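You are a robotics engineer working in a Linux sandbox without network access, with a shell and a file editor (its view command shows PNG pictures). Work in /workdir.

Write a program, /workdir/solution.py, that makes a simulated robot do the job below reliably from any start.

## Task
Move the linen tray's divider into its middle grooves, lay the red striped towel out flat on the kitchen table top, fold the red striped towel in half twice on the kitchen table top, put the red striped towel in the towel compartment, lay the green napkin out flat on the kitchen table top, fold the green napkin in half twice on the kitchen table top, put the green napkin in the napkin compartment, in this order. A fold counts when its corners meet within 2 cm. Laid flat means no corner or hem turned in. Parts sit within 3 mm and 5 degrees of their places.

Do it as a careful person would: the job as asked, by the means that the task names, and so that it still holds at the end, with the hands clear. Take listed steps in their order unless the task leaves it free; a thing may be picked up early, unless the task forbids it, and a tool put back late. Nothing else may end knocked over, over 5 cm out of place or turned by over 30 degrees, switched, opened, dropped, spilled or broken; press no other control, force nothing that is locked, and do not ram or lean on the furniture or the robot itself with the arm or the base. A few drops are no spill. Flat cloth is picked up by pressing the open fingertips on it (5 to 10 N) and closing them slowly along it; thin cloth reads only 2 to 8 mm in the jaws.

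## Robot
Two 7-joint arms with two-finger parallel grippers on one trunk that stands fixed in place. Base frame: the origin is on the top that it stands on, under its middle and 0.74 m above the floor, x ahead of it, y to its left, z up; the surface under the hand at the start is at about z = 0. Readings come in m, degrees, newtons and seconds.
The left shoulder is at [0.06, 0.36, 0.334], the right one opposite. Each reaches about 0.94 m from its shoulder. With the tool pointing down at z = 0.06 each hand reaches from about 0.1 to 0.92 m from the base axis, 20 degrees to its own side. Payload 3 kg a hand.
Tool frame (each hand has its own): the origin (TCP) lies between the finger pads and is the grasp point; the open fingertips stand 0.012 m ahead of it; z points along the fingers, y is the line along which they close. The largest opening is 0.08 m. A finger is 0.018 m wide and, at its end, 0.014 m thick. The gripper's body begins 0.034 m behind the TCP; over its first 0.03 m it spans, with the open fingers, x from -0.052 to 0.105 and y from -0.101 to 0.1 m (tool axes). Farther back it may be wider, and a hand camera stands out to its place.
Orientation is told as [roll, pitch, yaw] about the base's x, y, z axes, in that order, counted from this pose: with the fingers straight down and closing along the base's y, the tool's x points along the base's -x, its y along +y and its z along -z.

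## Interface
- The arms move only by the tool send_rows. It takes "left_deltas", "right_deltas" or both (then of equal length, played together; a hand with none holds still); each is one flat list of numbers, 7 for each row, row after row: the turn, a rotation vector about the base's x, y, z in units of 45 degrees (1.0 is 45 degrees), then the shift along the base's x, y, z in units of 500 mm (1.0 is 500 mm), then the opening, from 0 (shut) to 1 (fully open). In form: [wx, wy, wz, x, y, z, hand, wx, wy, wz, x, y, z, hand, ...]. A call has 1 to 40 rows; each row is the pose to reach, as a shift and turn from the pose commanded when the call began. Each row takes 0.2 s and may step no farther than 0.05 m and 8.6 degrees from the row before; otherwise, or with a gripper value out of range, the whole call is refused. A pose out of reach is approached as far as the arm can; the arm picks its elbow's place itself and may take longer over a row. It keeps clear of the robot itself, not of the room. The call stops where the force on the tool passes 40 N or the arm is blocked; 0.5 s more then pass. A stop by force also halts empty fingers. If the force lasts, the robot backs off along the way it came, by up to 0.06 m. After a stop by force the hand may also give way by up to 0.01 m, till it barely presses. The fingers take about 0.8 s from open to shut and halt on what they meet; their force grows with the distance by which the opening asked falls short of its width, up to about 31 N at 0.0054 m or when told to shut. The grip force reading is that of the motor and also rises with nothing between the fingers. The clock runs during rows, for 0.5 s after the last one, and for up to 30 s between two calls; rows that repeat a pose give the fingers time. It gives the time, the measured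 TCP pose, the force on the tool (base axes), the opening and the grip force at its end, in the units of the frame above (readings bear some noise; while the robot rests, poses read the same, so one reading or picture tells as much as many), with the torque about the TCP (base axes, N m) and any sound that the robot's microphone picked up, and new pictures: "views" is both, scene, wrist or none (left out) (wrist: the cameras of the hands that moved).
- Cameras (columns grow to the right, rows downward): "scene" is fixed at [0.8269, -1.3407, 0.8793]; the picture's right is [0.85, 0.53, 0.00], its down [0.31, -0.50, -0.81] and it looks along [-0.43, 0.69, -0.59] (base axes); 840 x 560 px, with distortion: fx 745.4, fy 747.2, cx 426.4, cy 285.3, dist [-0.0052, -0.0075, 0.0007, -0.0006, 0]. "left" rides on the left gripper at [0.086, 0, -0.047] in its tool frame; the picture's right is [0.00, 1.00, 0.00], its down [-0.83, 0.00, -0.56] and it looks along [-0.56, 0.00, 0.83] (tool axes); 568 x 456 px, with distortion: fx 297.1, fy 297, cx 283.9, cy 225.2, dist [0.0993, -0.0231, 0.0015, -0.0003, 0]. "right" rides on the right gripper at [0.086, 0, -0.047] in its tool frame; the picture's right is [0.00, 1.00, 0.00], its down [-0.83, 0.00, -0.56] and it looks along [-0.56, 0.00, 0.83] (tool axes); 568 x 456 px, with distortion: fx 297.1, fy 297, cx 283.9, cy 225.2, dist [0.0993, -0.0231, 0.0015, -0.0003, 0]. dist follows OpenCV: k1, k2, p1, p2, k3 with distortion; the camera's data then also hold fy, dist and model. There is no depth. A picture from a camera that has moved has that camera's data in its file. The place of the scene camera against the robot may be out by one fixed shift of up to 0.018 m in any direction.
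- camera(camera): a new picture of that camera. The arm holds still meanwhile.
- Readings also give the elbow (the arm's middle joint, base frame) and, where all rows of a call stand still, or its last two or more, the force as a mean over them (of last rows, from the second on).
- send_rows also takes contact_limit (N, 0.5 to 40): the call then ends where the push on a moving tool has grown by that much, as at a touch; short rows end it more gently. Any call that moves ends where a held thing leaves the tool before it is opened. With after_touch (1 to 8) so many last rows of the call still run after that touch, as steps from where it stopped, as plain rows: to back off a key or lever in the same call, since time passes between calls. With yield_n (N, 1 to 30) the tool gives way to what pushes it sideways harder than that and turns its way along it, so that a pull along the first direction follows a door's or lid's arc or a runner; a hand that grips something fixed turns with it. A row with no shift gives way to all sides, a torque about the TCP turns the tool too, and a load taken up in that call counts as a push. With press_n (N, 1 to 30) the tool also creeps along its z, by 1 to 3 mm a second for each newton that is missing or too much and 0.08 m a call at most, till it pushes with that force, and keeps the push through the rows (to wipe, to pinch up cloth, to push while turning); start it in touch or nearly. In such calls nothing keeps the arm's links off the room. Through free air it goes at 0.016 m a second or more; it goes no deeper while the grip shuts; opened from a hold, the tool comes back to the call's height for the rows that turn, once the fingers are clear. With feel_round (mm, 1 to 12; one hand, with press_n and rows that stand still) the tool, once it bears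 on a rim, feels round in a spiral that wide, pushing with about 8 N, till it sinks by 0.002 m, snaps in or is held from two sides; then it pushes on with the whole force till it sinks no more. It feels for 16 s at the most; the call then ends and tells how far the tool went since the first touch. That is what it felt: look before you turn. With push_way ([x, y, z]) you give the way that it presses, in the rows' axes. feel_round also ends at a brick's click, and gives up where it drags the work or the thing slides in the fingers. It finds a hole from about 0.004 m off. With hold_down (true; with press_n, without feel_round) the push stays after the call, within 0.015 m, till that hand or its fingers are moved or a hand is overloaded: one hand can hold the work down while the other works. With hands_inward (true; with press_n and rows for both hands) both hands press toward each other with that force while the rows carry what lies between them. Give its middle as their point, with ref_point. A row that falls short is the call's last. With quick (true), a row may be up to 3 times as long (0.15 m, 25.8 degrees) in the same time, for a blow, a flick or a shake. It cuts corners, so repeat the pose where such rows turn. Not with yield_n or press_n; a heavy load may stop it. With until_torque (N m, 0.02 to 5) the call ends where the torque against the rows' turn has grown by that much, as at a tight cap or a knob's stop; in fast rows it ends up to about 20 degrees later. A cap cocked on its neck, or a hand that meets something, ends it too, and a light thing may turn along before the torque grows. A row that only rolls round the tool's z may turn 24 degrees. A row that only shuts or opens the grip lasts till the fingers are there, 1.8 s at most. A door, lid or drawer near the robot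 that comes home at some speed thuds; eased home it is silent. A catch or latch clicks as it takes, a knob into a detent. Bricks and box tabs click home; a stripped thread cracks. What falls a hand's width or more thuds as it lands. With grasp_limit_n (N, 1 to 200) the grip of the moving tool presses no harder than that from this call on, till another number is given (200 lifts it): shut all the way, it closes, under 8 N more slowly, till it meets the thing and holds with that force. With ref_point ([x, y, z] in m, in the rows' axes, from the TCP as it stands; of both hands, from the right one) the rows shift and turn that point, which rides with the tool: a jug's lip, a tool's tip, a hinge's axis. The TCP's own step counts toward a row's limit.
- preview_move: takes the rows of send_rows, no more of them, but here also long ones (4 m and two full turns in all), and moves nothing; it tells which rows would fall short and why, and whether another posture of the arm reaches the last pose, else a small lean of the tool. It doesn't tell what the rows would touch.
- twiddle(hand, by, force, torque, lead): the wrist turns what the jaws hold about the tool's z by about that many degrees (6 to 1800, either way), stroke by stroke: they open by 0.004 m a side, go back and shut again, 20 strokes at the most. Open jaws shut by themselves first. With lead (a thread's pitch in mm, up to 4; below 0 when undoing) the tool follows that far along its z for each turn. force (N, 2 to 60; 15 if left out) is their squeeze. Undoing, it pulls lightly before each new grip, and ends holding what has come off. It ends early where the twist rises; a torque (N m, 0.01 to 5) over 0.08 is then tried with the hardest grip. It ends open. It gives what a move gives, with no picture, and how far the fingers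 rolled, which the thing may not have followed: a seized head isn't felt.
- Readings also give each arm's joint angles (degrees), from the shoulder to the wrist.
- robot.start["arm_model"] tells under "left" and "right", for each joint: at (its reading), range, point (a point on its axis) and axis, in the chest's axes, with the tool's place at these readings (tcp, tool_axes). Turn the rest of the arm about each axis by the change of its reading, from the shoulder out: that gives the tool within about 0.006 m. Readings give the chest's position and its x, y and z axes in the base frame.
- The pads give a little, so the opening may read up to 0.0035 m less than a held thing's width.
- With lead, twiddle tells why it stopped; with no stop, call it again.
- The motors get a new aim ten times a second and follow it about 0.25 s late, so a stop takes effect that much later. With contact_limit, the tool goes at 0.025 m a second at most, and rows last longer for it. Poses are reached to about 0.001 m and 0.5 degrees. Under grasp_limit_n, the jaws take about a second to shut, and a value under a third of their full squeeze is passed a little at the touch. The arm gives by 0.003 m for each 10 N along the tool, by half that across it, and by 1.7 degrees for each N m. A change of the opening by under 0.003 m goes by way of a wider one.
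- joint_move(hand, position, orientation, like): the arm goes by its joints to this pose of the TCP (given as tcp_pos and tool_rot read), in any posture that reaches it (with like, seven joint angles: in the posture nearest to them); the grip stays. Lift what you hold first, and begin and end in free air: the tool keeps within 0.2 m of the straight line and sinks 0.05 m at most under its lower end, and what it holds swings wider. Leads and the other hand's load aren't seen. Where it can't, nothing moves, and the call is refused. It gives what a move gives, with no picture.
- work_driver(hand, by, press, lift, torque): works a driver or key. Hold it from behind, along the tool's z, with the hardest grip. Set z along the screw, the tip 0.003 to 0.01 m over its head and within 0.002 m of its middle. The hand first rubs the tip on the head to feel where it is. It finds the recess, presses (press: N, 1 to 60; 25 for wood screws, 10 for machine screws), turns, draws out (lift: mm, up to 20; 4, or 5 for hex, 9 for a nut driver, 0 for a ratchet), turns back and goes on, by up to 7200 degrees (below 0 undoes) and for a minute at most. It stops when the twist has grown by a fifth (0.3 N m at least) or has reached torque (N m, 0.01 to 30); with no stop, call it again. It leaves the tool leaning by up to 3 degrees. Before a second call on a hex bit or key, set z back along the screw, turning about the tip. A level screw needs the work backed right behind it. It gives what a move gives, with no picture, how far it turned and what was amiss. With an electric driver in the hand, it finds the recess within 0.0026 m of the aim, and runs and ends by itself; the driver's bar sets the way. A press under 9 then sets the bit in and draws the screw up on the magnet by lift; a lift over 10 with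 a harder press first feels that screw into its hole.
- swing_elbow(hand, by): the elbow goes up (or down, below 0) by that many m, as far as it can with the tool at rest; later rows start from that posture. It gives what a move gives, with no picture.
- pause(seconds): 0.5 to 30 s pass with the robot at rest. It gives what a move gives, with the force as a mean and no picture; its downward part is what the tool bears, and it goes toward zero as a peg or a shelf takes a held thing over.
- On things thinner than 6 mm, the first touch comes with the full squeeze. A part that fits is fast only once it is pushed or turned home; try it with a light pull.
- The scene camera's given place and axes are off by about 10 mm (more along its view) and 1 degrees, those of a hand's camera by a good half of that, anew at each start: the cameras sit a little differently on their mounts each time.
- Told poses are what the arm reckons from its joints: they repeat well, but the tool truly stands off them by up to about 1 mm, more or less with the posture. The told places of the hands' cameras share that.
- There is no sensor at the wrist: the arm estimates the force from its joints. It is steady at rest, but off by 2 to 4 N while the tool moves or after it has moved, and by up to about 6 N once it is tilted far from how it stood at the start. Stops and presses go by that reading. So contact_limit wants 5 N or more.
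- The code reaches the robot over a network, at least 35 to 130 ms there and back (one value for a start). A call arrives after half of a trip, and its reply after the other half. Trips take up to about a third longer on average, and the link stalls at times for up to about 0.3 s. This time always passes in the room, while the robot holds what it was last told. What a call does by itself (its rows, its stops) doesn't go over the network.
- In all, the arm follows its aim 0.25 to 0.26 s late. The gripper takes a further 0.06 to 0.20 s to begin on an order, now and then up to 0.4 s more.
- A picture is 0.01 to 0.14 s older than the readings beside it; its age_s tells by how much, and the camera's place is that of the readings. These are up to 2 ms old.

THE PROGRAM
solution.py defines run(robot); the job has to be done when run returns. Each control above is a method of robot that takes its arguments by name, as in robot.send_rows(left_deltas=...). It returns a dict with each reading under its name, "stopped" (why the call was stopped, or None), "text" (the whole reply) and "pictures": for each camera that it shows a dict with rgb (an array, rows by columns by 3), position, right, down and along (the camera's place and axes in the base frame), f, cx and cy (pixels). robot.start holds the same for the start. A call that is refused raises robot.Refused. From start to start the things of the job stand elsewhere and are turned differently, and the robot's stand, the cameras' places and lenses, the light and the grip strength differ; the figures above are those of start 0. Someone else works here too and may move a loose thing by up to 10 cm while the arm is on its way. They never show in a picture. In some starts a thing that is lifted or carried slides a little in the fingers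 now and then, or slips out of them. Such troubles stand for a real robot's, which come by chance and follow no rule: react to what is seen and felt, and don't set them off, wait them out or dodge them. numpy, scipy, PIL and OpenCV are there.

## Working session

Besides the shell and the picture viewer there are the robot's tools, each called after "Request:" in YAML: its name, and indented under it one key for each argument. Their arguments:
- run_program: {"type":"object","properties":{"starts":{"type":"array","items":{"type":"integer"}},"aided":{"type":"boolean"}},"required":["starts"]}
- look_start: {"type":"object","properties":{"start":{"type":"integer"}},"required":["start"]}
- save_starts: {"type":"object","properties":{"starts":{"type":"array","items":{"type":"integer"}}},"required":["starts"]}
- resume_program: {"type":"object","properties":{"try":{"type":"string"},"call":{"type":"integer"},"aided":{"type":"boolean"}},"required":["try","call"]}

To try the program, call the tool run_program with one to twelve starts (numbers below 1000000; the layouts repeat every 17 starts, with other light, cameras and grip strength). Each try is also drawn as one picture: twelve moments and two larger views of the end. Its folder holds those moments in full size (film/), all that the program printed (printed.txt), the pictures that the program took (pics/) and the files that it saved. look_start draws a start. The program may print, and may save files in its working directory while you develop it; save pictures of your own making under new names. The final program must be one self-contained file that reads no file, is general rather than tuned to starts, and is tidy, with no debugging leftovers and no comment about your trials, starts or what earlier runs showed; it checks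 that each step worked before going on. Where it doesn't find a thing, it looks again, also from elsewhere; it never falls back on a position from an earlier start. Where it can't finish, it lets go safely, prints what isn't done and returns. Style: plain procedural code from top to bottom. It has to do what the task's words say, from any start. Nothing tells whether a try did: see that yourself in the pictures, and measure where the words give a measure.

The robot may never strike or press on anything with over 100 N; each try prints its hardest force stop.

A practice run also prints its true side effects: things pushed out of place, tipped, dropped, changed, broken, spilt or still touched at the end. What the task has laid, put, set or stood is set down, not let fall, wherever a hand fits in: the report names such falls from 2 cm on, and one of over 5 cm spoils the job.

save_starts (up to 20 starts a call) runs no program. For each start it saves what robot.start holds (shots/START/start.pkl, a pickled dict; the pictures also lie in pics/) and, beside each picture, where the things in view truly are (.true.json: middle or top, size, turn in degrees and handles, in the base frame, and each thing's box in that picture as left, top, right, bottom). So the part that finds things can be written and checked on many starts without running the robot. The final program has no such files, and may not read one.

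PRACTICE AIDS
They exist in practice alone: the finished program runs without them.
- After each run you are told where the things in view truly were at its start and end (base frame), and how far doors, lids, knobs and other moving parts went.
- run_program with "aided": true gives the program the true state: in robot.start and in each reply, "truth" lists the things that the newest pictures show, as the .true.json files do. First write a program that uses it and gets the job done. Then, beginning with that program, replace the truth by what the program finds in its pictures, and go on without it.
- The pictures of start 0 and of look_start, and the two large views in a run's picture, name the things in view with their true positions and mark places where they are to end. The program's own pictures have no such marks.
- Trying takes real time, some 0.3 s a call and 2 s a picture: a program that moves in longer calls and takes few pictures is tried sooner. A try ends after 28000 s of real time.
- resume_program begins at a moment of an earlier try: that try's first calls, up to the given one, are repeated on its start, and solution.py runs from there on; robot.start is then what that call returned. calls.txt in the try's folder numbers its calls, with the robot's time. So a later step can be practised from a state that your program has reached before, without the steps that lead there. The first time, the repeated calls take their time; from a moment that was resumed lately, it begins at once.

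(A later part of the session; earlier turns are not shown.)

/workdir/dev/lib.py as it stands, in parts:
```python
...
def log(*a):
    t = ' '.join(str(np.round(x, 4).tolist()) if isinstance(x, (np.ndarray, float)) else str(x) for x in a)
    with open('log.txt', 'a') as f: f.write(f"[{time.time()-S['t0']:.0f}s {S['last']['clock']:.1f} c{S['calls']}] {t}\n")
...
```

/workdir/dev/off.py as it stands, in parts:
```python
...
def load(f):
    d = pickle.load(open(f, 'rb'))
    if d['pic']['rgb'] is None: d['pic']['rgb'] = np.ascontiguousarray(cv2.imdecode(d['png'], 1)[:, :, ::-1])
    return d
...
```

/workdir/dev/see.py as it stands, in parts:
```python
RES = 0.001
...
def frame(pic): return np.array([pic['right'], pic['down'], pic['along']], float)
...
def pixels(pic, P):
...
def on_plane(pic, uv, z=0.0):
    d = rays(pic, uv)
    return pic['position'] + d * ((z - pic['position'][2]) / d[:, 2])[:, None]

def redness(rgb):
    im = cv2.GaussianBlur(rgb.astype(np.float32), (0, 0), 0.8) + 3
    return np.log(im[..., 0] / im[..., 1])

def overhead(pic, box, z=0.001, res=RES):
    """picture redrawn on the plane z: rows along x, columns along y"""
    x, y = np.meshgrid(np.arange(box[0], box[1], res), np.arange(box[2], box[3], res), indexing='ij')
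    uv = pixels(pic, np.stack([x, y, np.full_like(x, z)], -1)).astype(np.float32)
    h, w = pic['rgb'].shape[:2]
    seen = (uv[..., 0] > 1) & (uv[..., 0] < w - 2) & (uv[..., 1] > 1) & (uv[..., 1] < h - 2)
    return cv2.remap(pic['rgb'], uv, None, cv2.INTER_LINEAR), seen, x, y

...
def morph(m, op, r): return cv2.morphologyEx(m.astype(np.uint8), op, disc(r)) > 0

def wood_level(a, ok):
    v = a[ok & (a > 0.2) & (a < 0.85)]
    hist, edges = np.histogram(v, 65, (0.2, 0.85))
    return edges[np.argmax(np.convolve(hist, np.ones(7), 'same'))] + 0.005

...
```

```bash
cd /workdir; for s in 0 1 2 3 4 5 6 7 8 9 10 11; do echo "== $s"; grep -E "kind|PINCH|HEAP|HANG|!!|Fail|Error|FLAT|span" runs/005_start$s/log.txt | sed -E 's/ q\[[^]]*\]//g; s/ \[\[.*\]\]//; s/^\[[0-9]+s /[/' | cut -c1-210 | head -14; done
```

```text
== 0
[0.0 c0] kind towel
[30.6 c21]    !! stopped in row 2 (right hand): the force on the tool changed by as much as was asked; the commanded pose now lies on the row's line, as far along as the tool got [] R [0.3531, -0.0975, 0.068] [
[43.4 c29]    !! stopped in row 2 (right hand): the force on the tool changed by as much as was asked; the commanded pose now lies on the row's line, as far along as the tool got [] R [0.2431, -0.6967, 0.0182] 
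[48.6 c32] HEAP towel R [0.2412, -0.6954, 0.117] [-0.3, -0.1, -61.3] F[0.8, -0.2, -0.5] w0.0032 g5.8
[60.4 c36] HANG right Lh 0.2364 diag 0.5104 R [0.4507, 0.33, 0.5804] [0.2, -41.1, 60.1] F[1.4, -0.5, 1.9] w0.0032 g5.4
[85.6 c45] PINCH C towel o 0.036 f 8 ok w 0.0019 g 31.3
[95.2 c51] HANG left Lh 0.5081 diag 0.5104 L [0.4499, 0.1404, 0.5801] [0.2, 0.0, -45.0] F[-0.5, -1.9, -2.1] w0.0019 g30.8
[116.1 c60] PINCH A towel o 0.03 f 8 ok w 0.0021 g 3.1
[141.0 c74] PINCH B towel o 0.025 f 8 MISS w 0.0 g 24.6
[150.8 c81] PINCH C towel o 0.036 f 8 MISS w 0.0 g 24.1
[158.8 c88] PINCH A towel o 0.03 f 8 MISS w 0.0 g 23.8
[170.0 c95] PINCH B towel o 0.025 f 8 MISS w 0.0 g 24.4
[180.1 c102] PINCH C towel o 0.036 f 8 MISS w 0.0 g 24.6
    unfold(kind)
== 1
[0.0 c0] kind towel
[29.5 c21]    !! stopped in row 1 (right hand): the force on the tool changed by as much as was asked; the commanded pose now lies on the row's line, as far along as the tool got [] R [0.3533, -0.097, 0.1153] [
[42.0 c29]    !! stopped in row 2 (right hand): the force on the tool changed by as much as was asked; the commanded pose now lies on the row's line, as far along as the tool got [] R [0.242, -0.6709, 0.0188] [
[48.9 c32] HEAP towel R [0.2398, -0.6705, 0.1183] [0.4, 0.2, -59.2] F[1.6, -1.3, -1.2] w0.0035 g40.9
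[60.9 c36] HANG right Lh 0.2792 diag 0.5104 R [0.4503, 0.3304, 0.5802] [0.4, -41.0, 59.9] F[0.7, -2.8, 1.8] w0.0035 g39.6
[84.4 c45] PINCH B towel o 0.025 f 8 ok w 0.0018 g 41.3
[87.0 c47]    !! stopped in row 8 (right hand): the force on the tool passed its limit at 50 N (the readings are from after the stop); the commanded pose is now the measured one [] L [0.4486, 0.3244, 0.2816] [0
[99.5 c54] HANG left Lh 0.5786 diag 0.5104 L [0.4499, 0.1402, 0.5796] [-0.1, 0.1, -45.0] F[-0.1, 0.0, -0.4] w0.0 g31.9
[117.3 c63] PINCH C towel o 0.036 f 8 MISS w 0.0 g 32.3
[125.5 c70] PINCH A towel o 0.03 f 8 MISS w 0.0 g 31.8
[135.9 c77] PINCH B towel o 0.025 f 8 MISS w 0.0 g 31.7
[146.0 c84] PINCH C towel o 0.036 f 8 MISS w 0.0 g 31.6
[155.0 c91] PINCH A towel o 0.03 f 8 MISS w 0.0 g 31.8
    unfold(kind)
== 2
[0.0 c0] kind towel
[28.8 c21]    !! stopped in row 2 (right hand): the force on the tool changed by as much as was asked; the commanded pose now lies on the row's line, as far along as the tool got [] R [0.3526, -0.0969, 0.0933] 
[41.3 c29]    !! stopped in row 2 (right hand): the force on the tool changed by as much as was asked; the commanded pose now lies on the row's line, as far along as the tool got [] R [0.224, -0.7336, 0.02] [0.
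[46.3 c32] HEAP towel R [0.224, -0.7322, 0.1177] [0.0, 0.4, -66.1] F[0.7, -2.0, -1.2] w0.0029 g25.3
[60.1 c36] HANG right Lh 0.2337 diag 0.5104 R [0.4501, 0.3298, 0.5797] [0.3, -41.0, 59.9] F[-1.9, -1.3, -1.1] w0.0029 g26.1
[70.9 c40]    !! stopped in row 6 (right hand): the force on the tool passed its limit at 40 N (the readings are from after the stop); the commanded pose is now the measured one [] L [0.4107, 0.2207, 0.1282] [1
[72.8 c42]    !! stopped in row 1 (right hand): the force on the tool passed its limit at 40 N (the readings are from after the stop) (hand on the other arm); the commanded pose is now the measured one [] L [0.
[73.8 c44]    !! stopped in row 2 (left hand): the force on the tool passed its limit at 40 N (the readings are from after the stop); the commanded pose is now the measured one [] L [0.4039, 0.2042, 0.101] [-0.
[81.5 c49] PINCH B towel o 0.025 f 8 ok w 0.0022 g 41.4
[83.2 c51]    !! stopped in row 6 (left hand): the force on the tool passed its limit at 62 N (the readings are from after the stop); the commanded pose is now the measured one [] L [0.4292, 0.2726, 0.1934] [-0
[86.3 c54]    !! stopped in row 3 (left hand): the force on the tool passed its limit at 45 N (the readings are from after the stop); the commanded pose is now the measured one [] L [0.4323, 0.2829, 0.2167] [-1
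[89.0 c57]    !! stopped in row 3 (left hand): the force on the tool passed its limit at 56 N (the readings are from after the stop); the commanded pose is now the measured one [] L [0.4323, 0.2903, 0.2298] [-2
    unfold(kind)
    if tries == 0: raise Fail('stuck')
== 3
[0.0 c0] kind napkin
[27.5 c21]    !! stopped in row 1 (right hand): the force on the tool changed by as much as was asked; the commanded pose now lies on the row's line, as far along as the tool got [] R [0.353, -0.0963, 0.1162] [
[39.0 c29]    !! stopped in row 2 (right hand): the force on the tool changed by as much as was asked; the commanded pose now lies on the row's line, as far along as the tool got [] R [0.5073, -0.7467, 0.0167] 
[45.1 c32] HEAP napkin R [0.5055, -0.7464, 0.1167] [-0.4, 0.3, -40.8] F[0.1, -0.9, 1.6] w0.0028 g32.2
[58.2 c36] HANG right Lh 0.2189 diag 0.4455 R [0.45, 0.3301, 0.5799] [0.2, -41.0, 60.0] F[1.1, -0.6, 3.4] w0.0028 g32.4
[76.8 c45] PINCH B napkin o 0.025 f 8 MISS w 0.0 g 29.3
[86.9 c52] PINCH C napkin o 0.036 f 8 ok w 0.0022 g 37.7
[96.8 c58] HANG left Lh 0.4385 diag 0.4455 L [0.45, 0.1397, 0.5795] [-0.2, -0.3, -44.9] F[0.1, -0.3, 0.2] w0.002 g37.7
[118.7 c66] PINCH hem o 0.03 f 8 ok w 0.002 g 37.8
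[144.1 c79] PINCH A napkin o 0.03 f 8 MISS w 0.0 g 29.6
[155.8 c86] PINCH B napkin o 0.025 f 8 MISS w 0.0 g 29.7
[162.2 c90]    !! stopped in row 7 (right hand): the force on the tool passed its limit at 40 N (the readings are from after the stop); the commanded pose is now the measured one [] R [0.5098, 0.3751, 0.0388] [
[164.2 c92]    !! stopped in row 3 (right hand): the force on the tool passed its limit at 40 N (the readings are from after the stop); the commanded pose is now the measured one [] R [0.5104, 0.3752, 0.0439] [
[166.3 c94]    !! stopped in row 3 (right hand): the arm was blocked; the commanded pose is now the measured one [] R [0.5144, 0.3828, 0.058] [-50.4, -45.5, 116.2] F[0.2, -0.7, 2.5] w0.0358 g0.0
== 4
[0.0 c0] kind towel
[29.2 c21]    !! stopped in row 1 (right hand): the force on the tool changed by as much as was asked; the commanded pose now lies on the row's line, as far along as the tool got [] R [0.353, -0.0967, 0.1166] [
[42.2 c29]    !! stopped in row 2 (right hand): the force on the tool changed by as much as was asked; the commanded pose now lies on the row's line, as far along as the tool got [] R [0.1688, -0.7039, 0.0256] 
[47.6 c32] HEAP towel R [0.1681, -0.7023, 0.1165] [0.1, 0.3, -72.9] F[1.0, 1.1, 0.4] w0.0023 g23.7
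[61.9 c36] HANG right Lh 0.3251 diag 0.5104 R [0.4497, 0.33, 0.5801] [0.2, -40.9, 60.0] F[-0.7, 0.6, -0.5] w0.0023 g23.8
[82.5 c45] PINCH A towel o 0.03 f 8 MISS w 0.0 g 24.0
[93.2 c52] PINCH B towel o 0.025 f 8 MISS w 0.0 g 23.5
[109.7 c59] PINCH C towel o 0.036 f 8 ok w 0.0016 g 30.2
[121.3 c65] HANG left Lh 0.5335 diag 0.5104 L [0.4495, 0.1402, 0.5795] [0.2, 0.2, -45.0] F[0.7, 0.3, 0.8] w0.0016 g30.1
[143.9 c74] PINCH A towel o 0.03 f 8 ok w 0.0023 g 29.8
[150.3 c77]    !! stopped in row 20 (left hand): the held thing left the tool; the commanded pose is now the measured one ['stopped in row 20 (left hand): the held thing left the tool; the commanded pose is now
    unfold(kind)
    if r['stopped'] and 'left the' in r['stopped']: raise Fail('slip')
<run_path>.Fail: slip
== 5
[0.0 c0] kind towel
[31.1 c21]    !! stopped in row 2 (right hand): the force on the tool changed by as much as was asked; the commanded pose now lies on the row's line, as far along as the tool got [] R [0.353, -0.0972, 0.0684] [
[44.5 c29]    !! stopped in row 2 (right hand): the force on the tool changed by as much as was asked; the commanded pose now lies on the row's line, as far along as the tool got [] R [0.2271, -0.6865, 0.0195] 
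[55.2 c32] HEAP towel R [0.2257, -0.6863, 0.1181] [-0.4, -0.1, -62.7] F[0.4, 0.3, -0.5] w0.0044 g44.2
[68.6 c36] HANG right Lh 0.1908 diag 0.5104 R [0.4502, 0.3301, 0.5798] [0.2, -41.1, 59.9] F[0.8, 0.3, 1.0] w0.0042 g44.0
[82.7 c42]    !! stopped in row 4 (left hand): the force on the tool passed its limit at 43 N (the readings are from after the stop) (hand on the other arm); the commanded pose is now the measured one [] L [0.4
[84.8 c44]    !! stopped in row 2 (left hand): the force on the tool passed its limit at 42 N (the readings are from after the stop) (hand on the other arm); the commanded pose is now the measured one [] L [0.4
[91.9 c49] PINCH C towel o 0.036 f 8 MISS w 0.0 g 33.3
[95.0 c53]    !! stopped in row 4 (left hand): the force on the tool passed its limit at 40 N (the readings are from after the stop) (hand on the other arm); the commanded pose is now the measured one [] L [0.4
[103.1 c58] PINCH A towel o 0.03 f 8 MISS w 0.0 g 33.8
[104.2 c60]    !! stopped in row 2 (right hand): the force on the tool passed its limit at 40 N (the readings are from after the stop); the commanded pose is now the measured one [] L [0.4203, 0.2675, 0.079] [1
[116.2 c67] PINCH B towel o 0.025 f 8 MISS w 0.0 g 34.2
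[119.0 c69]    !! stopped in row 11 (right hand): the force on the tool passed its limit at 51 N (the readings are from after the stop) (hand on the other arm); the commanded pose is now the measured one [] L [
[121.6 c71]    !! stopped in row 5 (right hand): the force on the tool passed its limit at 40 N (the readings are from after the stop); the commanded pose is now the measured one [] L [0.387, 0.2755, 0.1053] [-
== 6
[0.0 c0] kind napkin
[30.1 c21]    !! stopped in row 2 (right hand): the force on the tool changed by as much as was asked; the commanded pose now lies on the row's line, as far along as the tool got [] R [0.352, -0.097, 0.07] [0.0
[42.4 c29]    !! stopped in row 2 (right hand): the force on the tool changed by as much as was asked; the commanded pose now lies on the row's line, as far along as the tool got [] R [0.4514, -0.7335, 0.0193] 
[48.2 c32] HEAP napkin R [0.45, -0.7314, 0.1161] [0.3, 0.3, -43.5] F[0.0, 0.0, -1.7] w0.0028 g35.8
[59.5 c36] HANG right Lh 0.2213 diag 0.4455 R [0.4503, 0.3294, 0.5803] [0.5, -40.9, 59.9] F[1.6, 1.3, -4.3] w0.0028 g35.9
[71.1 c40]    !! stopped in row 13 (left hand): the force on the tool passed its limit at 40 N (the readings are from after the stop) (hand on the other arm); the commanded pose is now the measured one [] L [0.
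[74.0 c44]    !! stopped in row 2 (left hand): the force on the tool passed its limit at 40 N (the readings are from after the stop) (hand on the other arm); the commanded pose is now the measured one [] L [0.4
[75.9 c46]    !! stopped in row 3 (left hand): the force on the tool passed its limit at 40 N (the readings are from after the stop); the commanded pose is now the measured one [] L [0.4503, 0.2348, 0.0906] [-3
[78.0 c48]    !! stopped in row 3 (left hand): the force on the tool passed its limit at 40 N (the readings are from after the stop) (hand on the other arm); the commanded pose is now the measured one [] L [0.4
    unfold(kind)
    else: tip_pinch(t, kind, k, u)
    ok = pinch({h: (p, yaw)}, o, tag=v + ' ' + kind)[h]
    if tries == 0: raise Fail('stuck')
<run_path>.Fail: stuck
== 7
[0.0 c0] kind napkin
[28.1 c21]    !! stopped in row 1 (right hand): the force on the tool changed by as much as was asked; the commanded pose now lies on the row's line, as far along as the tool got [] R [0.3535, -0.0967, 0.1149] 
[39.8 c29]    !! stopped in row 2 (right hand): the force on the tool changed by as much as was asked; the commanded pose now lies on the row's line, as far along as the tool got [] R [0.4804, -0.7081, 0.0229] 
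[54.4 c32] HEAP napkin R [0.4802, -0.7075, 0.1174] [-0.4, 0.4, -39.5] F[-0.6, 0.7, 0.3] w0.0023 g40.6
[67.4 c36] HANG right Lh 0.208 diag 0.4455 R [0.4504, 0.3307, 0.58] [0.2, -40.7, 60.0] F[-0.5, -1.2, 2.8] w0.0023 g40.9
[90.1 c45] PINCH C napkin o 0.036 f 8 ok w 0.0017 g 41.2
[100.3 c51] HANG left Lh 0.4387 diag 0.4455 L [0.4502, 0.1402, 0.5797] [0.0, 0.2, -45.2] F[-0.1, 0.6, 0.4] w0.0017 g40.8
[123.1 c59] PINCH hem o 0.03 f 8 ok w 0.0021 g 5.3
[144.5 c69]    !! stopped in row 8 (right hand): the force on the tool passed its limit at 40 N (the readings are from after the stop); the commanded pose is now the measured one [] R [0.5114, 0.377, 0.0461] [-
[146.7 c71]    !! stopped in row 2 (right hand): the force on the tool passed its limit at 40 N (the readings are from after the stop); the commanded pose is now the measured one [] R [0.5161, 0.384, 0.0566] [-
[148.3 c73]    !! stopped in row 2 (right hand): the arm was blocked; the commanded pose is now the measured one [] R [0.5167, 0.3841, 0.0593] [-56.1, -43.9, 123.5] F[0.4, 0.7, 3.8] w0.0304 g0.0
    unfold(kind)
    tip_pinch(t, kind, kd, unit(e + n))
    ok = pinch({h: (p, yaw)}, o, tag=v + ' ' + kind)[h]
== 8
[0.0 c0] kind napkin
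[31.4 c21]    !! stopped in row 2 (right hand): the force on the tool changed by as much as was asked; the commanded pose now lies on the row's line, as far along as the tool got [] R [0.3527, -0.0974, 0.0687] 
[43.8 c29]    !! stopped in row 2 (right hand): the force on the tool changed by as much as was asked; the commanded pose now lies on the row's line, as far along as the tool got [] R [0.5028, -0.695, 0.0245] [
[49.8 c32] HEAP napkin R [0.5013, -0.6943, 0.1178] [-0.2, 0.2, -37.5] F[-2.6, -1.3, 1.9] w0.0046 g34.7
[62.8 c36] HANG right Lh 0.2027 diag 0.4455 R [0.4495, 0.3294, 0.5807] [0.6, -41.3, 59.9] F[-1.4, 1.8, -1.0] w0.0042 g33.7
[74.7 c40]    !! stopped in row 12 (left hand): the force on the tool passed its limit at 40 N (the readings are from after the stop) (hand on the other arm); the commanded pose is now the measured one [] L [0.
[76.9 c42]    !! stopped in row 2 (right hand): the force on the tool passed its limit at 47 N (the readings are from after the stop) (hand on the other arm); the commanded pose is now the measured one [] L [0.
[78.4 c44]    !! stopped in row 2 (left hand): the force on the tool passed its limit at 40 N (the readings are from after the stop) (hand on the other arm); the commanded pose is now the measured one [] L [0.4
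[80.3 c46]    !! stopped in row 2 (left hand): the force on the tool passed its limit at 40 N (the readings are from after the stop) (hand on the other arm); the commanded pose is now the measured one [] L [0.4
[82.3 c48]    !! stopped in row 3 (right hand): the force on the tool passed its limit at 40 N (the readings are from after the stop); the commanded pose is now the measured one [] L [0.4602, 0.2453, 0.0781] [-
    unfold(kind)
    else: tip_pinch(t, kind, k, u)
    ok = pinch({h: (p, yaw)}, o, tag=v + ' ' + kind)[h]
    if tries == 0: raise Fail('stuck')
== 9
[0.0 c0] kind towel
[30.1 c21]    !! stopped in row 2 (right hand): the force on the tool changed by as much as was asked; the commanded pose now lies on the row's line, as far along as the tool got [] R [0.3527, -0.0969, 0.0676] 
[42.6 c29]    !! stopped in row 2 (right hand): the force on the tool changed by as much as was asked; the commanded pose now lies on the row's line, as far along as the tool got [] R [0.22, -0.7161, 0.018] [0.
[48.1 c32] HEAP towel R [0.2197, -0.7158, 0.1187] [0.2, 0.0, -65.9] F[-1.3, 2.3, -0.6] w0.0137 g18.6
[52.8 c34]    !! stopped in row 12 (right hand): the held thing left the tool; the commanded pose is now the measured one ['stopped in row 12 (right hand): the held thing left the tool; the commanded pose is no
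    unfold(kind)
    must({'right': [W((*out, 0.25)), W((0.42, -0.62, 0.58), 0), W((0.52, -0.25, 0.6), 30), W(HANG['right'], 60)]})
    if r['stopped'] and 'left the' in r['stopped']: raise Fail('slip')
<run_path>.Fail: slip
== 10
[0.0 c0] kind towel
[31.0 c21]    !! stopped in row 2 (right hand): the force on the tool changed by as much as was asked; the commanded pose now lies on the row's line, as far along as the tool got [] R [0.353, -0.0969, 0.0685] [
[43.5 c29]    !! stopped in row 2 (right hand): the force on the tool changed by as much as was asked; the commanded pose now lies on the row's line, as far along as the tool got [] R [0.2166, -0.6845, 0.019] [
[58.3 c32] HEAP towel R [0.2145, -0.6842, 0.1173] [-0.1, 0.3, -64.3] F[1.6, -0.5, 0.3] w0.0024 g16.9
[70.4 c36] HANG right Lh 0.2921 diag 0.5104 R [0.4503, 0.3303, 0.5801] [0.0, -41.0, 60.4] F[1.4, -2.4, -0.8] w0.0024 g16.7
[90.5 c45] PINCH C towel o 0.036 f 8 ok w 0.0016 g 32.3
[99.8 c51] HANG left Lh 0.5307 diag 0.5104 L [0.45, 0.14, 0.5807] [0.0, -0.4, -45.0] F[-2.0, -0.4, -1.3] w0.0016 g32.1
[117.2 c60] PINCH A towel o 0.03 f 8 MISS w 0.0 g 25.1
[127.3 c67] PINCH B towel o 0.025 f 8 ok w 0.0018 g 32.0
[156.9 c81] PINCH C towel o 0.036 f 8 ok w 0.0018 g 32.2
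[156.9 c82] span 0.3941
[173.2 c93] FLAT {'name': 'red striped towel', 'centre': [0.379, 0.248, 0.008], 'corners':, 'lies_open': 0.5}
== 11
[0.0 c0] kind towel
[29.7 c21]    !! stopped in row 2 (right hand): the force on the tool changed by as much as was asked; the commanded pose now lies on the row's line, as far along as the tool got [] R [0.3527, -0.0969, 0.0681] 
[42.1 c29]    !! stopped in row 2 (right hand): the force on the tool changed by as much as was asked; the commanded pose now lies on the row's line, as far along as the tool got [] R [0.253, -0.695, 0.0213] [-
[52.6 c32] HEAP towel R [0.2527, -0.6951, 0.1181] [0.1, 0.4, -60.0] F[-0.6, 0.4, 0.1] w0.002 g40.2
[64.3 c36] HANG right Lh 0.271 diag 0.5104 R [0.4499, 0.3296, 0.58] [0.5, -41.3, 60.1] F[-1.8, 1.0, 2.7] w0.002 g40.3
[84.6 c45] PINCH A towel o 0.03 f 8 ok w 0.0017 g 40.1
[94.4 c51] HANG left Lh 0.447 diag 0.5104 L [0.4506, 0.1401, 0.58] [-0.2, -0.3, -45.0] F[-0.2, -1.0, -0.7] w0.0017 g39.7
[111.5 c60] PINCH B towel o 0.025 f 8 MISS w 0.0 g 30.4
[122.1 c67] PINCH C towel o 0.036 f 8 ok w 0.002 g 40.1
[133.2 c73] HANG right Lh 0.4267 diag 0.5104 R [0.4505, 0.3301, 0.5797] [0.4, -40.9, 59.8] F[-1.9, 1.0, 1.5] w0.002 g40.2
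[151.7 c82] PINCH A towel o 0.03 f 8 ok w 0.002 g 40.2
[162.3 c88] HANG left Lh 0.4889 diag 0.5104 L [0.4509, 0.1415, 0.5799] [0.0, -0.2, -45.3] F[-0.1, -1.5, 0.3] w0.002 g40.1
[178.2 c97] PINCH B towel o 0.025 f 8 MISS w 0.0 g 31.3
[188.5 c104] PINCH C towel o 0.036 f 8 ok w 0.002 g 40.6
```

```bash
cd /workdir; for s in 0 1 2 3 4 5 6 7 8 9 10 11; do grep -E "^\[" runs/005_start$s/log.txt | tail -1 | cut -c1-24; done | tr '\n' ' '; ls -l --time-style=full-iso runs/005_start11/log.txt runs/005_start9/log.txt; grep -E "pressed|shut|PINCH|touch|TRAIL|laid|edge|DIAG" runs/005_start10/log.txt | cut -c1-220; ls runs/005_start10/*.pkl | xargs -n1 basename | tr '\n' ' '; python3 dev/off.py raw 4 400 $(ls runs/005_start10/s0{14,15,16,17,18,19,20,21,22,23,24,25,26,27,28,29}*.pkl)
```

```text
[932s 180.1 c103] Traceb [717s 155.0 c92] Traceba [491s 89.0 c57] Tracebac [991s 166.3 c94] Traceba [842s 150.3 c77] Traceba [867s 139.9 c84] Traceba [490s 78.0 c48] Tracebac [927s 148.3 c73] Traceba [522s 82.3 c48] Tracebac [195s 52.8 c34] Tracebac [923s 173.2 c93] FLAT {' [1245s 252.1 c147] Trace -rw-r--r-- 1 agent agent 7985 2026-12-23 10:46:30.422643541 +0000 runs/005_start11/log.txt
-rw-r--r-- 1 agent agent 2521 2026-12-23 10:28:56.037139969 +0000 runs/005_start9/log.txt
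[127s 43.5 c29] touch R [0.2166, -0.6845, 0.019] [0.4, -0.1, -64.3] F[1.0, -1.5, 2.8] w0.0498 g0.0 q[-60, 18, 0, 159, 15, 1, -11]
[200s 56.3 c30] pressed R [0.2165, -0.6848, 0.0175] [0.4, -0.5, -64.3] F[2.1, -0.4, 9.8] w0.0024 g17.3 q[-61, 19, 0, 159, 15, 1, -11]
[355s 78.2 c39] TRAIL 1 [[0.479, 0.257, 0.001], [0.366, 0.251, 0.002], [0.35, 0.162, 0.001], [0.478, 0.106, 0.001]] R [0.4496, 0.0781, 0.1204] [18.9, -41.6, 52.4] F[1.0, -2.7, -0.2] w0.0024 g16.9 q[-7, 41, 45, 136, -28, 
[417s 88.8 c43] pressed L [0.3726, 0.2384, 0.0139] [-0.4, -0.2, 25.8] F[1.5, 0.6, 8.5] w0.0016 g31.8 q[18, 18, -1, 163, -16, -2, 59]
[423s 89.5 c44] shut L [0.3728, 0.2382, 0.014] [0.2, 0.2, 25.7] F[-1.5, 0.3, 10.6] w0.0016 g31.4 q[18, 18, -1, 162, -16, -1, 59]
[430s 90.5 c45] PINCH C towel o 0.036 f 8 ok w 0.0016 g 32.3
[537s 106.6 c54] TRAIL 3 [[0.493, 0.509, 0.001], [0.452, 0.508, 0.278], [0.47, 0.404, 0.034], [0.356, 0.215, 0.009]] L [0.4498, 0.5117, 0.2808] [-22.3, -20.4, -40.9] F[2.6, -0.3, 1.8] w0.0016 g32.3 q[8, -12, -39, 137, 19
[587s 115.5 c58] pressed R [0.3692, 0.257, 0.0148] [0.0, 0.4, 162.5] F[0.7, 1.5, 8.5] w0.0 g24.6 q[22, 69, 53, 86, -63, 57, -68]
[593s 116.3 c59] shut R [0.3692, 0.2569, 0.0148] [-0.1, -0.1, 162.5] F[1.0, 1.2, 8.1] w0.0 g24.9 q[22, 69, 53, 86, -63, 57, -68]
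[598s 117.2 c60] PINCH A towel o 0.03 f 8 MISS w 0.0 g 25.1
[652s 125.6 c65] pressed R [0.3778, 0.2347, 0.0149] [-0.2, 0.0, 72.8] F[-0.3, 0.3, 6.9] w0.0018 g31.6 q[25, 61, 43, 91, -52, 49, 17]
[655s 126.4 c66] shut R [0.3777, 0.2348, 0.0149] [-0.2, 0.2, 72.3] F[0.4, -0.1, 6.6] w0.0018 g32.1 q[25, 61, 43, 91, -52, 49, 17]
[658s 127.3 c67] PINCH B towel o 0.025 f 8 ok w 0.0018 g 32.0
[701s 133.7 c70] edge L [0.6606, 0.5294, 0.0797] [0.3, 0.0, -0.1] F[-0.7, 0.1, -1.2] w0.0016 g31.7 q[0, 35, -15, 110, 14, 36, -24] R [0.6601, 0.0408, 0.0807] [-0.3, -0.4, 0.3] F[0.5, -0.2, -0.3] w0.0018 g32.0 q[6, 56, 37
[727s 138.2 c72] diag laid L [0.329, 0.5291, 0.0603] [0.0, 0.1, 0.1] F[-1.2, 0.0, 0.2] w0.0016 g32.0 q[-10, 5, -17, 168, 15, 6, -42] R [0.3362, 0.0396, 0.0683] [0.3, 0.1, 0.0] F[13.3, 1.6, 19.7] w0.0018 g32.1 q[6, 28, 43
[757s 143.6 c75] DIAG left 1 [[0.571, 0.361, 0.004], [0.332, 0.53, 0.056], [0.507, 0.173, 0.003], [0.31, 0.03, 0.011]]
[815s 155.2 c79] pressed R [0.4943, 0.1796, 0.0139] [0.2, -0.4, 71.2] F[-1.6, -1.7, 9.7] w0.0018 g32.1 q[14, 65, 46, 86, -54, 52, 7]
[819s 156.0 c80] shut R [0.4942, 0.1796, 0.0139] [-0.1, -0.1, 71.2] F[-0.6, 1.2, 9.4] w0.0018 g32.2 q[15, 65, 45, 86, -54, 52, 7]
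[825s 156.9 c81] PINCH C towel o 0.036 f 8 ok w 0.0018 g 32.2
[864s 163.3 c84] edge L [0.6608, 0.4973, 0.0806] [0.0, -0.2, -45.0] F[-0.2, -2.6, 0.3] w0.0016 g31.7 q[4, 34, -17, 111, 17, 36, -69] R [0.6607, 0.1037, 0.0805] [-0.2, 0.2, 134.8] F[0.2, 1.9, 0.6] w0.0018 g32.5 q[5, 73, 5
[901s 168.4 c87] laid L [0.2957, 0.4976, 0.0211] [-4.6, 1.3, -44.9] F[1.3, -1.7, 3.0] w0.0016 g31.9 q[-20, 13, 0, 170, 33, 1, -98] R [0.2951, 0.1036, 0.0204] [0.1, -0.1, 135.2] F[1.3, 2.0, 1.3] w0.0018 g32.2 q[0, 57, 58,
s001_left_cal.pkl s002_right_cal.pkl s003_left_cal.pkl s004_right_cal.pkl s005_left_cal.pkl s006_right_cal.pkl s007_right_tray.pkl s008_right_div0.pkl s009_right_div1.pkl s010_right_div2.pkl s011_scene_.pkl s012_right_heap.pkl s013_left_side.pkl s014_left_top.pkl s015_left_hoverC.pkl s016_left_afterC.pkl s017_right_side.pkl s018_right_top.pkl s019_right_hoverA.pkl s020_right_afterA.pkl s021_right_hoverB.pkl s022_right_afterB.pkl s023_right_diag.pkl s024_right_hoverC.pkl s025_right_afterC.pkl s026_scene_hang.pkl s027_left_held.pkl s028_right_held.pkl s029_left_flat.pkl 
```

View /workdir/tmp/m.jpg

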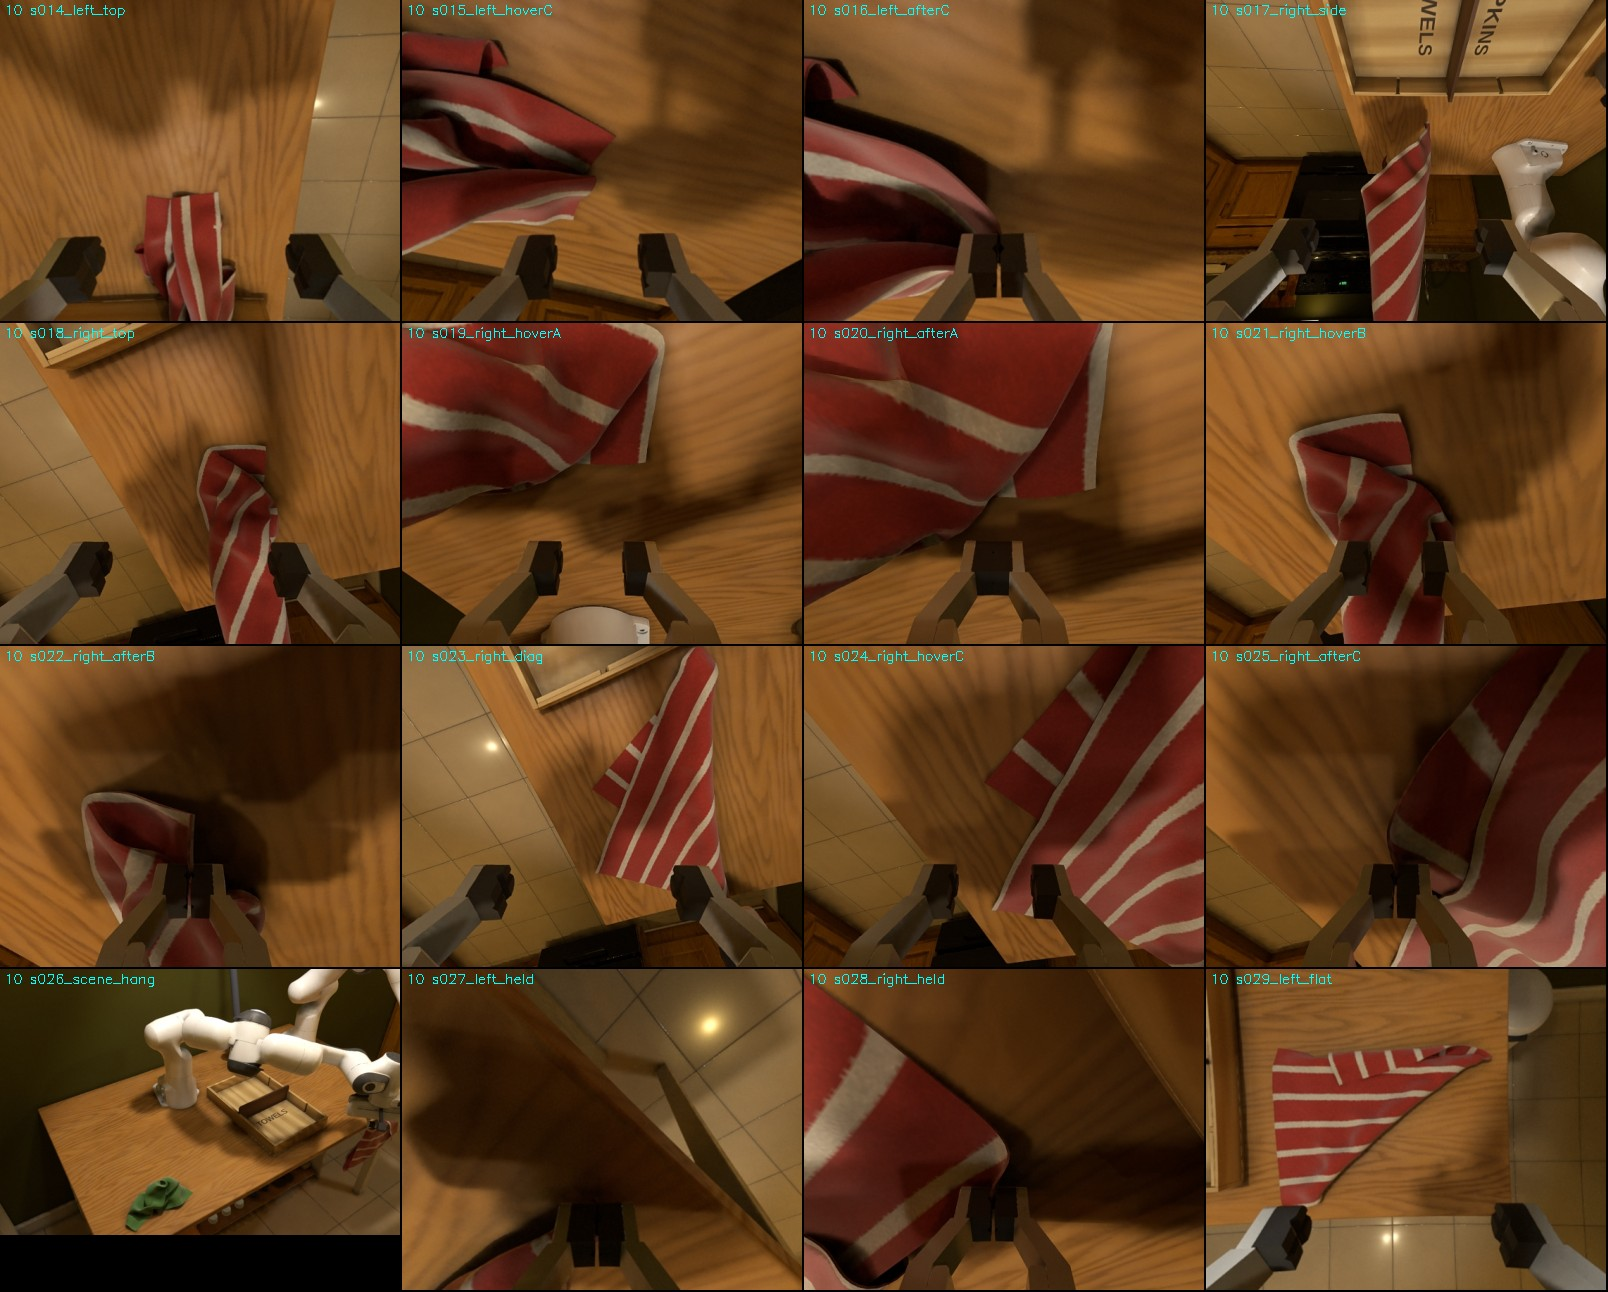

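```bash
cd /workdir; python3 dev/off.py seg 6 265 $(ls runs/005_start*/s*_right_top.pkl runs/005_start*/s*_diag.pkl; ls runs/005_start{0,1,2,3,4,7,11}/s*_left_top.pkl)
```

```text
(no output)
```

View /workdir/tmp/m.jpg

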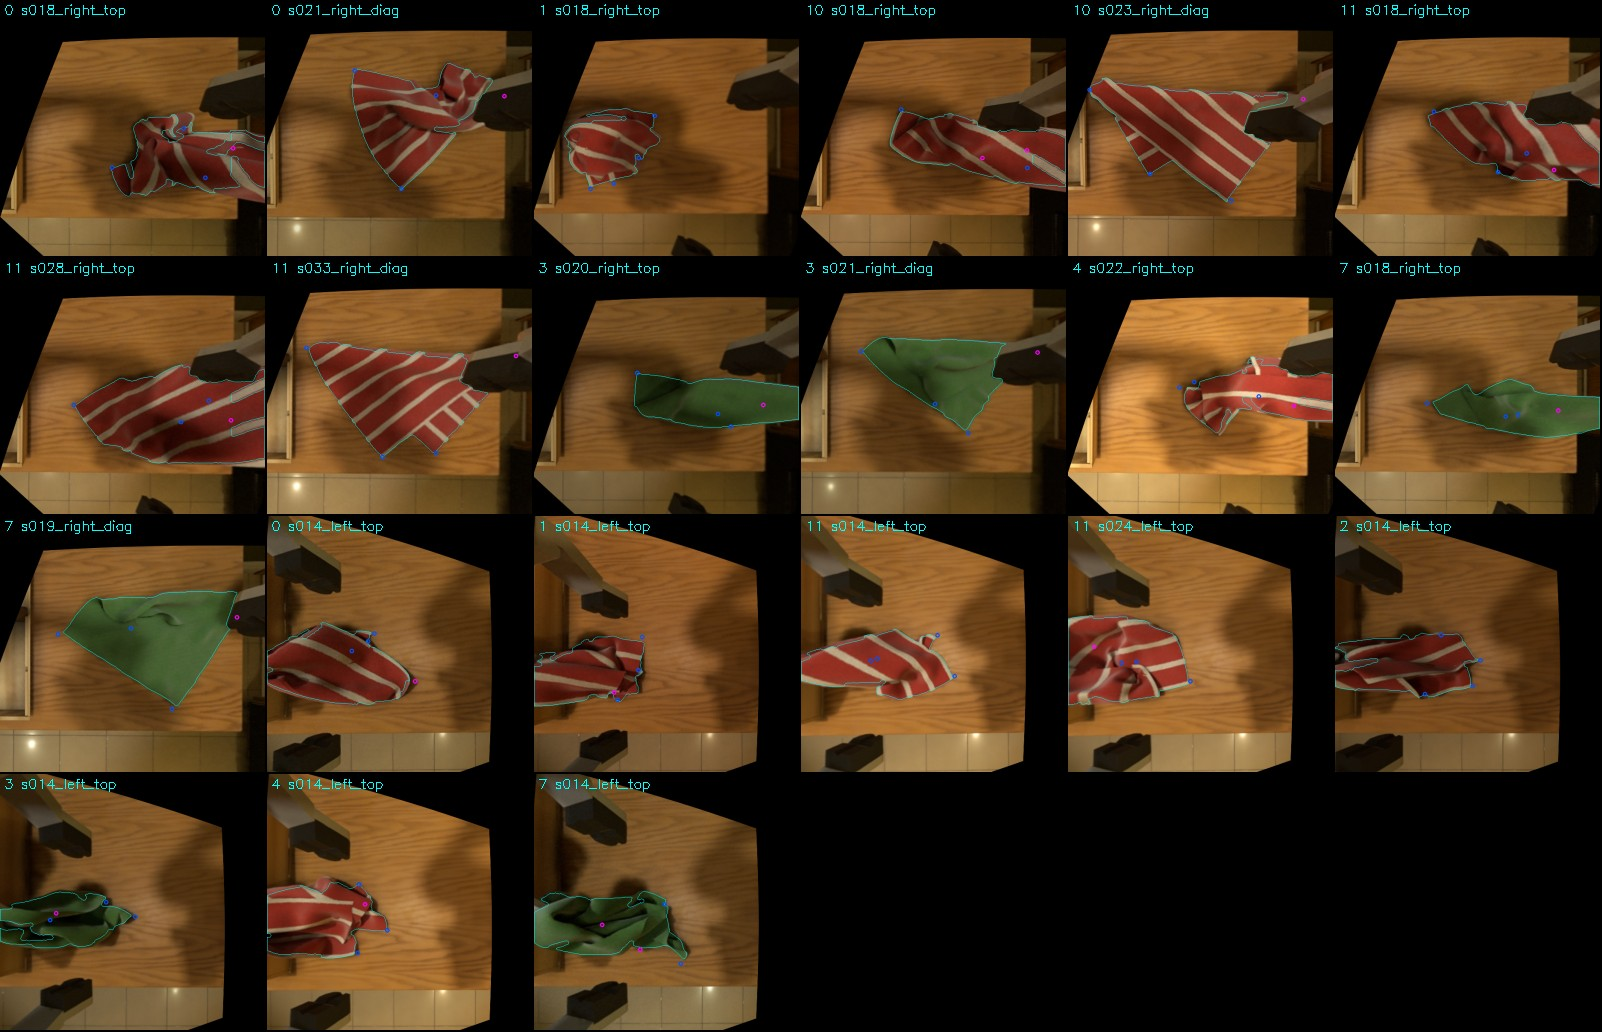

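```bash
cd /workdir/dev; cat >> see.py <<'EOF'

def remount(pic, fix):
    """the picture with its camera's place corrected by fix: a turn and a shift in the camera's own axes"""
    F = frame(pic)
    right, down, along = Rot.from_rotvec(fix[:3]).as_matrix() @ F
    return {**pic, 'right': right, 'down': down, 'along': along, 'position': pic['position'] + fix[3:] @ F}

def grain(pic, box):
    rgb, seen, x, y = overhead(pic, box, 0.0)
    a = redness(rgb)
    wood = seen & (np.abs(a - wood_level(a, seen)) < 0.16)
    g = np.log(rgb[..., :2].astype(np.float32).sum(2) + 8)
    g = cv2.GaussianBlur(g, (0, 0), 1.0) - cv2.GaussianBlur(g, (0, 0), 4.0)
    return np.clip(g, -0.06, 0.06), morph(morph(wood, cv2.MORPH_CLOSE, 2) & seen, cv2.MORPH_ERODE, 5)

def grain_matches(one, two, box, reach):
    (g1, m1), (g2, m2) = one, two
    found = []
    for i in range(24 + reach, g1.shape[0] - 24 - reach, 20):
        for j in range(24 + reach, g1.shape[1] - 24 - reach, 20):
            if not (m1[i - 24:i + 25, j - 24:j + 25].all() and m2[i - 24:i + 25, j - 24:j + 25].all()): continue
            c = cv2.matchTemplate(g2[i - 24 - reach:i + 25 + reach, j - 24 - reach:j + 25 + reach], g1[i - 24:i + 25, j - 24:j + 25], cv2.TM_CCOEFF_NORMED)
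            a, b = np.unravel_index(np.argmax(c), c.shape)
            if c[a, b] < 0.6 or not (0 < a < 2 * reach and 0 < b < 2 * reach): continue
            n = c[a - 1:a + 2, b - 1:b + 2]
            cross = (n[0, 0] + n[2, 2] - n[0, 2] - n[2, 0]) / 4
            H = -np.array([[n[0, 1] + n[2, 1] - 2 * n[1, 1], cross], [cross, n[1, 0] + n[1, 2] - 2 * n[1, 1]]])
            w, V = np.linalg.eigh(H)
            if w[0] < 1e-3: continue
            d = np.clip(np.linalg.solve(H, [(n[2, 1] - n[0, 1]) / 2, (n[1, 2] - n[1, 0]) / 2]), -1, 1) + [a - reach, b - reach]
            p = np.array([box[0] + i * RES, box[2] + j * RES, 0])
            found.append((p, p + [d[0] * RES, d[1] * RES, 0], (V * np.sqrt(w / w[1])).T))
    return found

def calibrate(pics, box):
    from scipy.optimize import least_squares
    fix = np.zeros(6)
    for reach in (20, 5):
        now = [remount(p, fix) for p in pics]
        grains = [grain(p, box) for p in now]
        pairs = []
        for a in range(len(pics)):
            for b in range(a):
                m = grain_matches(grains[a], grains[b], box, reach)
                if m:
                    P, Q, weight = map(np.array, zip(*m))
                    pairs.append((pics[a], pixels(now[a], P), pics[b], pixels(now[b], Q), weight))
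        def misfit(f):
            gaps = [np.einsum('nij,nj->ni', w, (on_plane(remount(a, f), u) - on_plane(remount(b, f), v))[:, :2]).ravel() for a, u, b, v, w in pairs]
            return np.concatenate(gaps + [f * [0.03, 0.03, 0.03, 0.05, 0.05, 0.05]]) * 1000
        for scale in (4.0, 1.0, 0.4):
            r = least_squares(misfit, fix, loss='cauchy', f_scale=scale, x_scale=0.005); fix = r.x
    return fix, [len(p[1]) for p in pairs], np.median(np.abs(r.fun))
EOF
cat > cal_test.py <<'EOF'
from off import *
import time
for s in range(12):
    for h, box in (('left', (0.15, 0.62, 0.03, 0.55)), ('right', (0.12, 0.62, -0.85, -0.22))):
        pics = [load(f)['pic'] for f in sorted(glob.glob(f'/workdir/runs/005_start{s}/s*_{h}_cal.pkl'))]
        t = time.time(); fix, n, res = calibrate(pics, box)
        np.save(f'/workdir/tmp/fix_{s}_{h}.npy', fix)
        print(s, h, np.round(np.degrees(fix[:3]), 2), np.round(fix[3:] * 1000, 1), n, round(res, 2), round(time.time() - t, 1))
EOF
python3 cal_test.py; cd ..; python3 dev/off.py raw 4 400 runs/005_start4/s00[1-9]*.pkl runs/005_start4/s01[0-3]*.pkl | head; python3 dev/off.py raw 4 400 $(ls runs/005_start4/s*.pkl | head -13 | grep -v scene)
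```

```text
0 left [-0.36  0.17 -0.19] [ 2.2 -2.2  6.4] [198, 263, 113] 0.11 0.9
0 right [-0.32 -0.04  0.48] [3.  3.7 8.4] [207, 194, 101] 0.08 0.7
1 left [ 0.04  0.88 -0.02] [ -2.8   1.2 -12.3] [198, 264, 112] 0.1 0.7
1 right [ 0.06 -0.38  0.26] [-6.1  2.6  0.9] [204, 205, 122] 0.06 0.7
2 left [0.2  0.04 0.53] [ 1.7 -4.7  3.5] [217, 272, 119] 0.19 0.8
2 right [-0.67 -0.2   0.73] [ 2.  -4.4  4.3] [205, 236, 125] 0.08 0.8
3 left [-0.26 -0.15  0.4 ] [ 3.6  3.3 -5.3] [221, 260, 125] 0.06 0.7
3 right [ 0.11 -0.06  0.44] [-3.3  2.6 -6.2] [198, 226, 116] 0.06 0.7
4 left [-0.15 -0.22 -0.02] [-1.5  0.7  2.2] [210, 268, 116] 0.09 0.7
4 right [-0.17 -0.24  0.49] [-5.1 -5.4 -2.7] [214, 221, 130] 0.07 0.7
5 left [-0.25  0.44 -0.11] [-0.9 -2.  10. ] [193, 228, 96] 0.22 0.7
5 right [-0.12 -0.12 -0.6 ] [0.8 1.5 6.7] [208, 215, 114] 0.08 0.7
6 left [ 0.07 -0.12  0.84] [-1.6 -1.7 -2.3] [207, 271, 112] 0.11 0.8
6 right [ 0.3   0.17 -0.3 ] [4.3 8.1 0.2] [178, 173, 76] 0.1 0.7
7 left [-0.14 -0.53 -0.12] [5.4 7.6 7.4] [177, 244, 101] 0.07 0.7
7 right [-0.46  0.13  0.45] [-6.  -4.9 -1.1] [223, 264, 140] 0.06 0.8
8 left [ 0.01  0.1  -0.78] [5.4 5.  2.6] [186, 261, 112] 0.04 0.7
8 right [ 0.3   0.29 -0.39] [ 0.9  3.6 -2.2] [170, 194, 83] 0.12 0.7
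9 left [-0.01 -0.6   0.26] [ 2.   0.8 -5.9] [198, 246, 124] 0.09 0.7
9 right [-0.92 -0.29 -0.39] [3.  1.8 1.1] [214, 240, 128] 0.07 0.7
10 left [-0.19  0.26 -0.72] [3.7 0.9 4.6] [200, 260, 110] 0.07 0.7
10 right [ 0.08 -0.11  0.54] [ 4.5  4.5 -8. ] [214, 229, 122] 0.04 0.7
11 left [-0.68  0.46 -0.17] [-1.8  0.3 -2.2] [203, 267, 115] 0.06 0.7
11 right [ 0.14 -0.36  0.77] [-1.4 -0.4 -7.1] [219, 211, 126] 0.1 0.7
```

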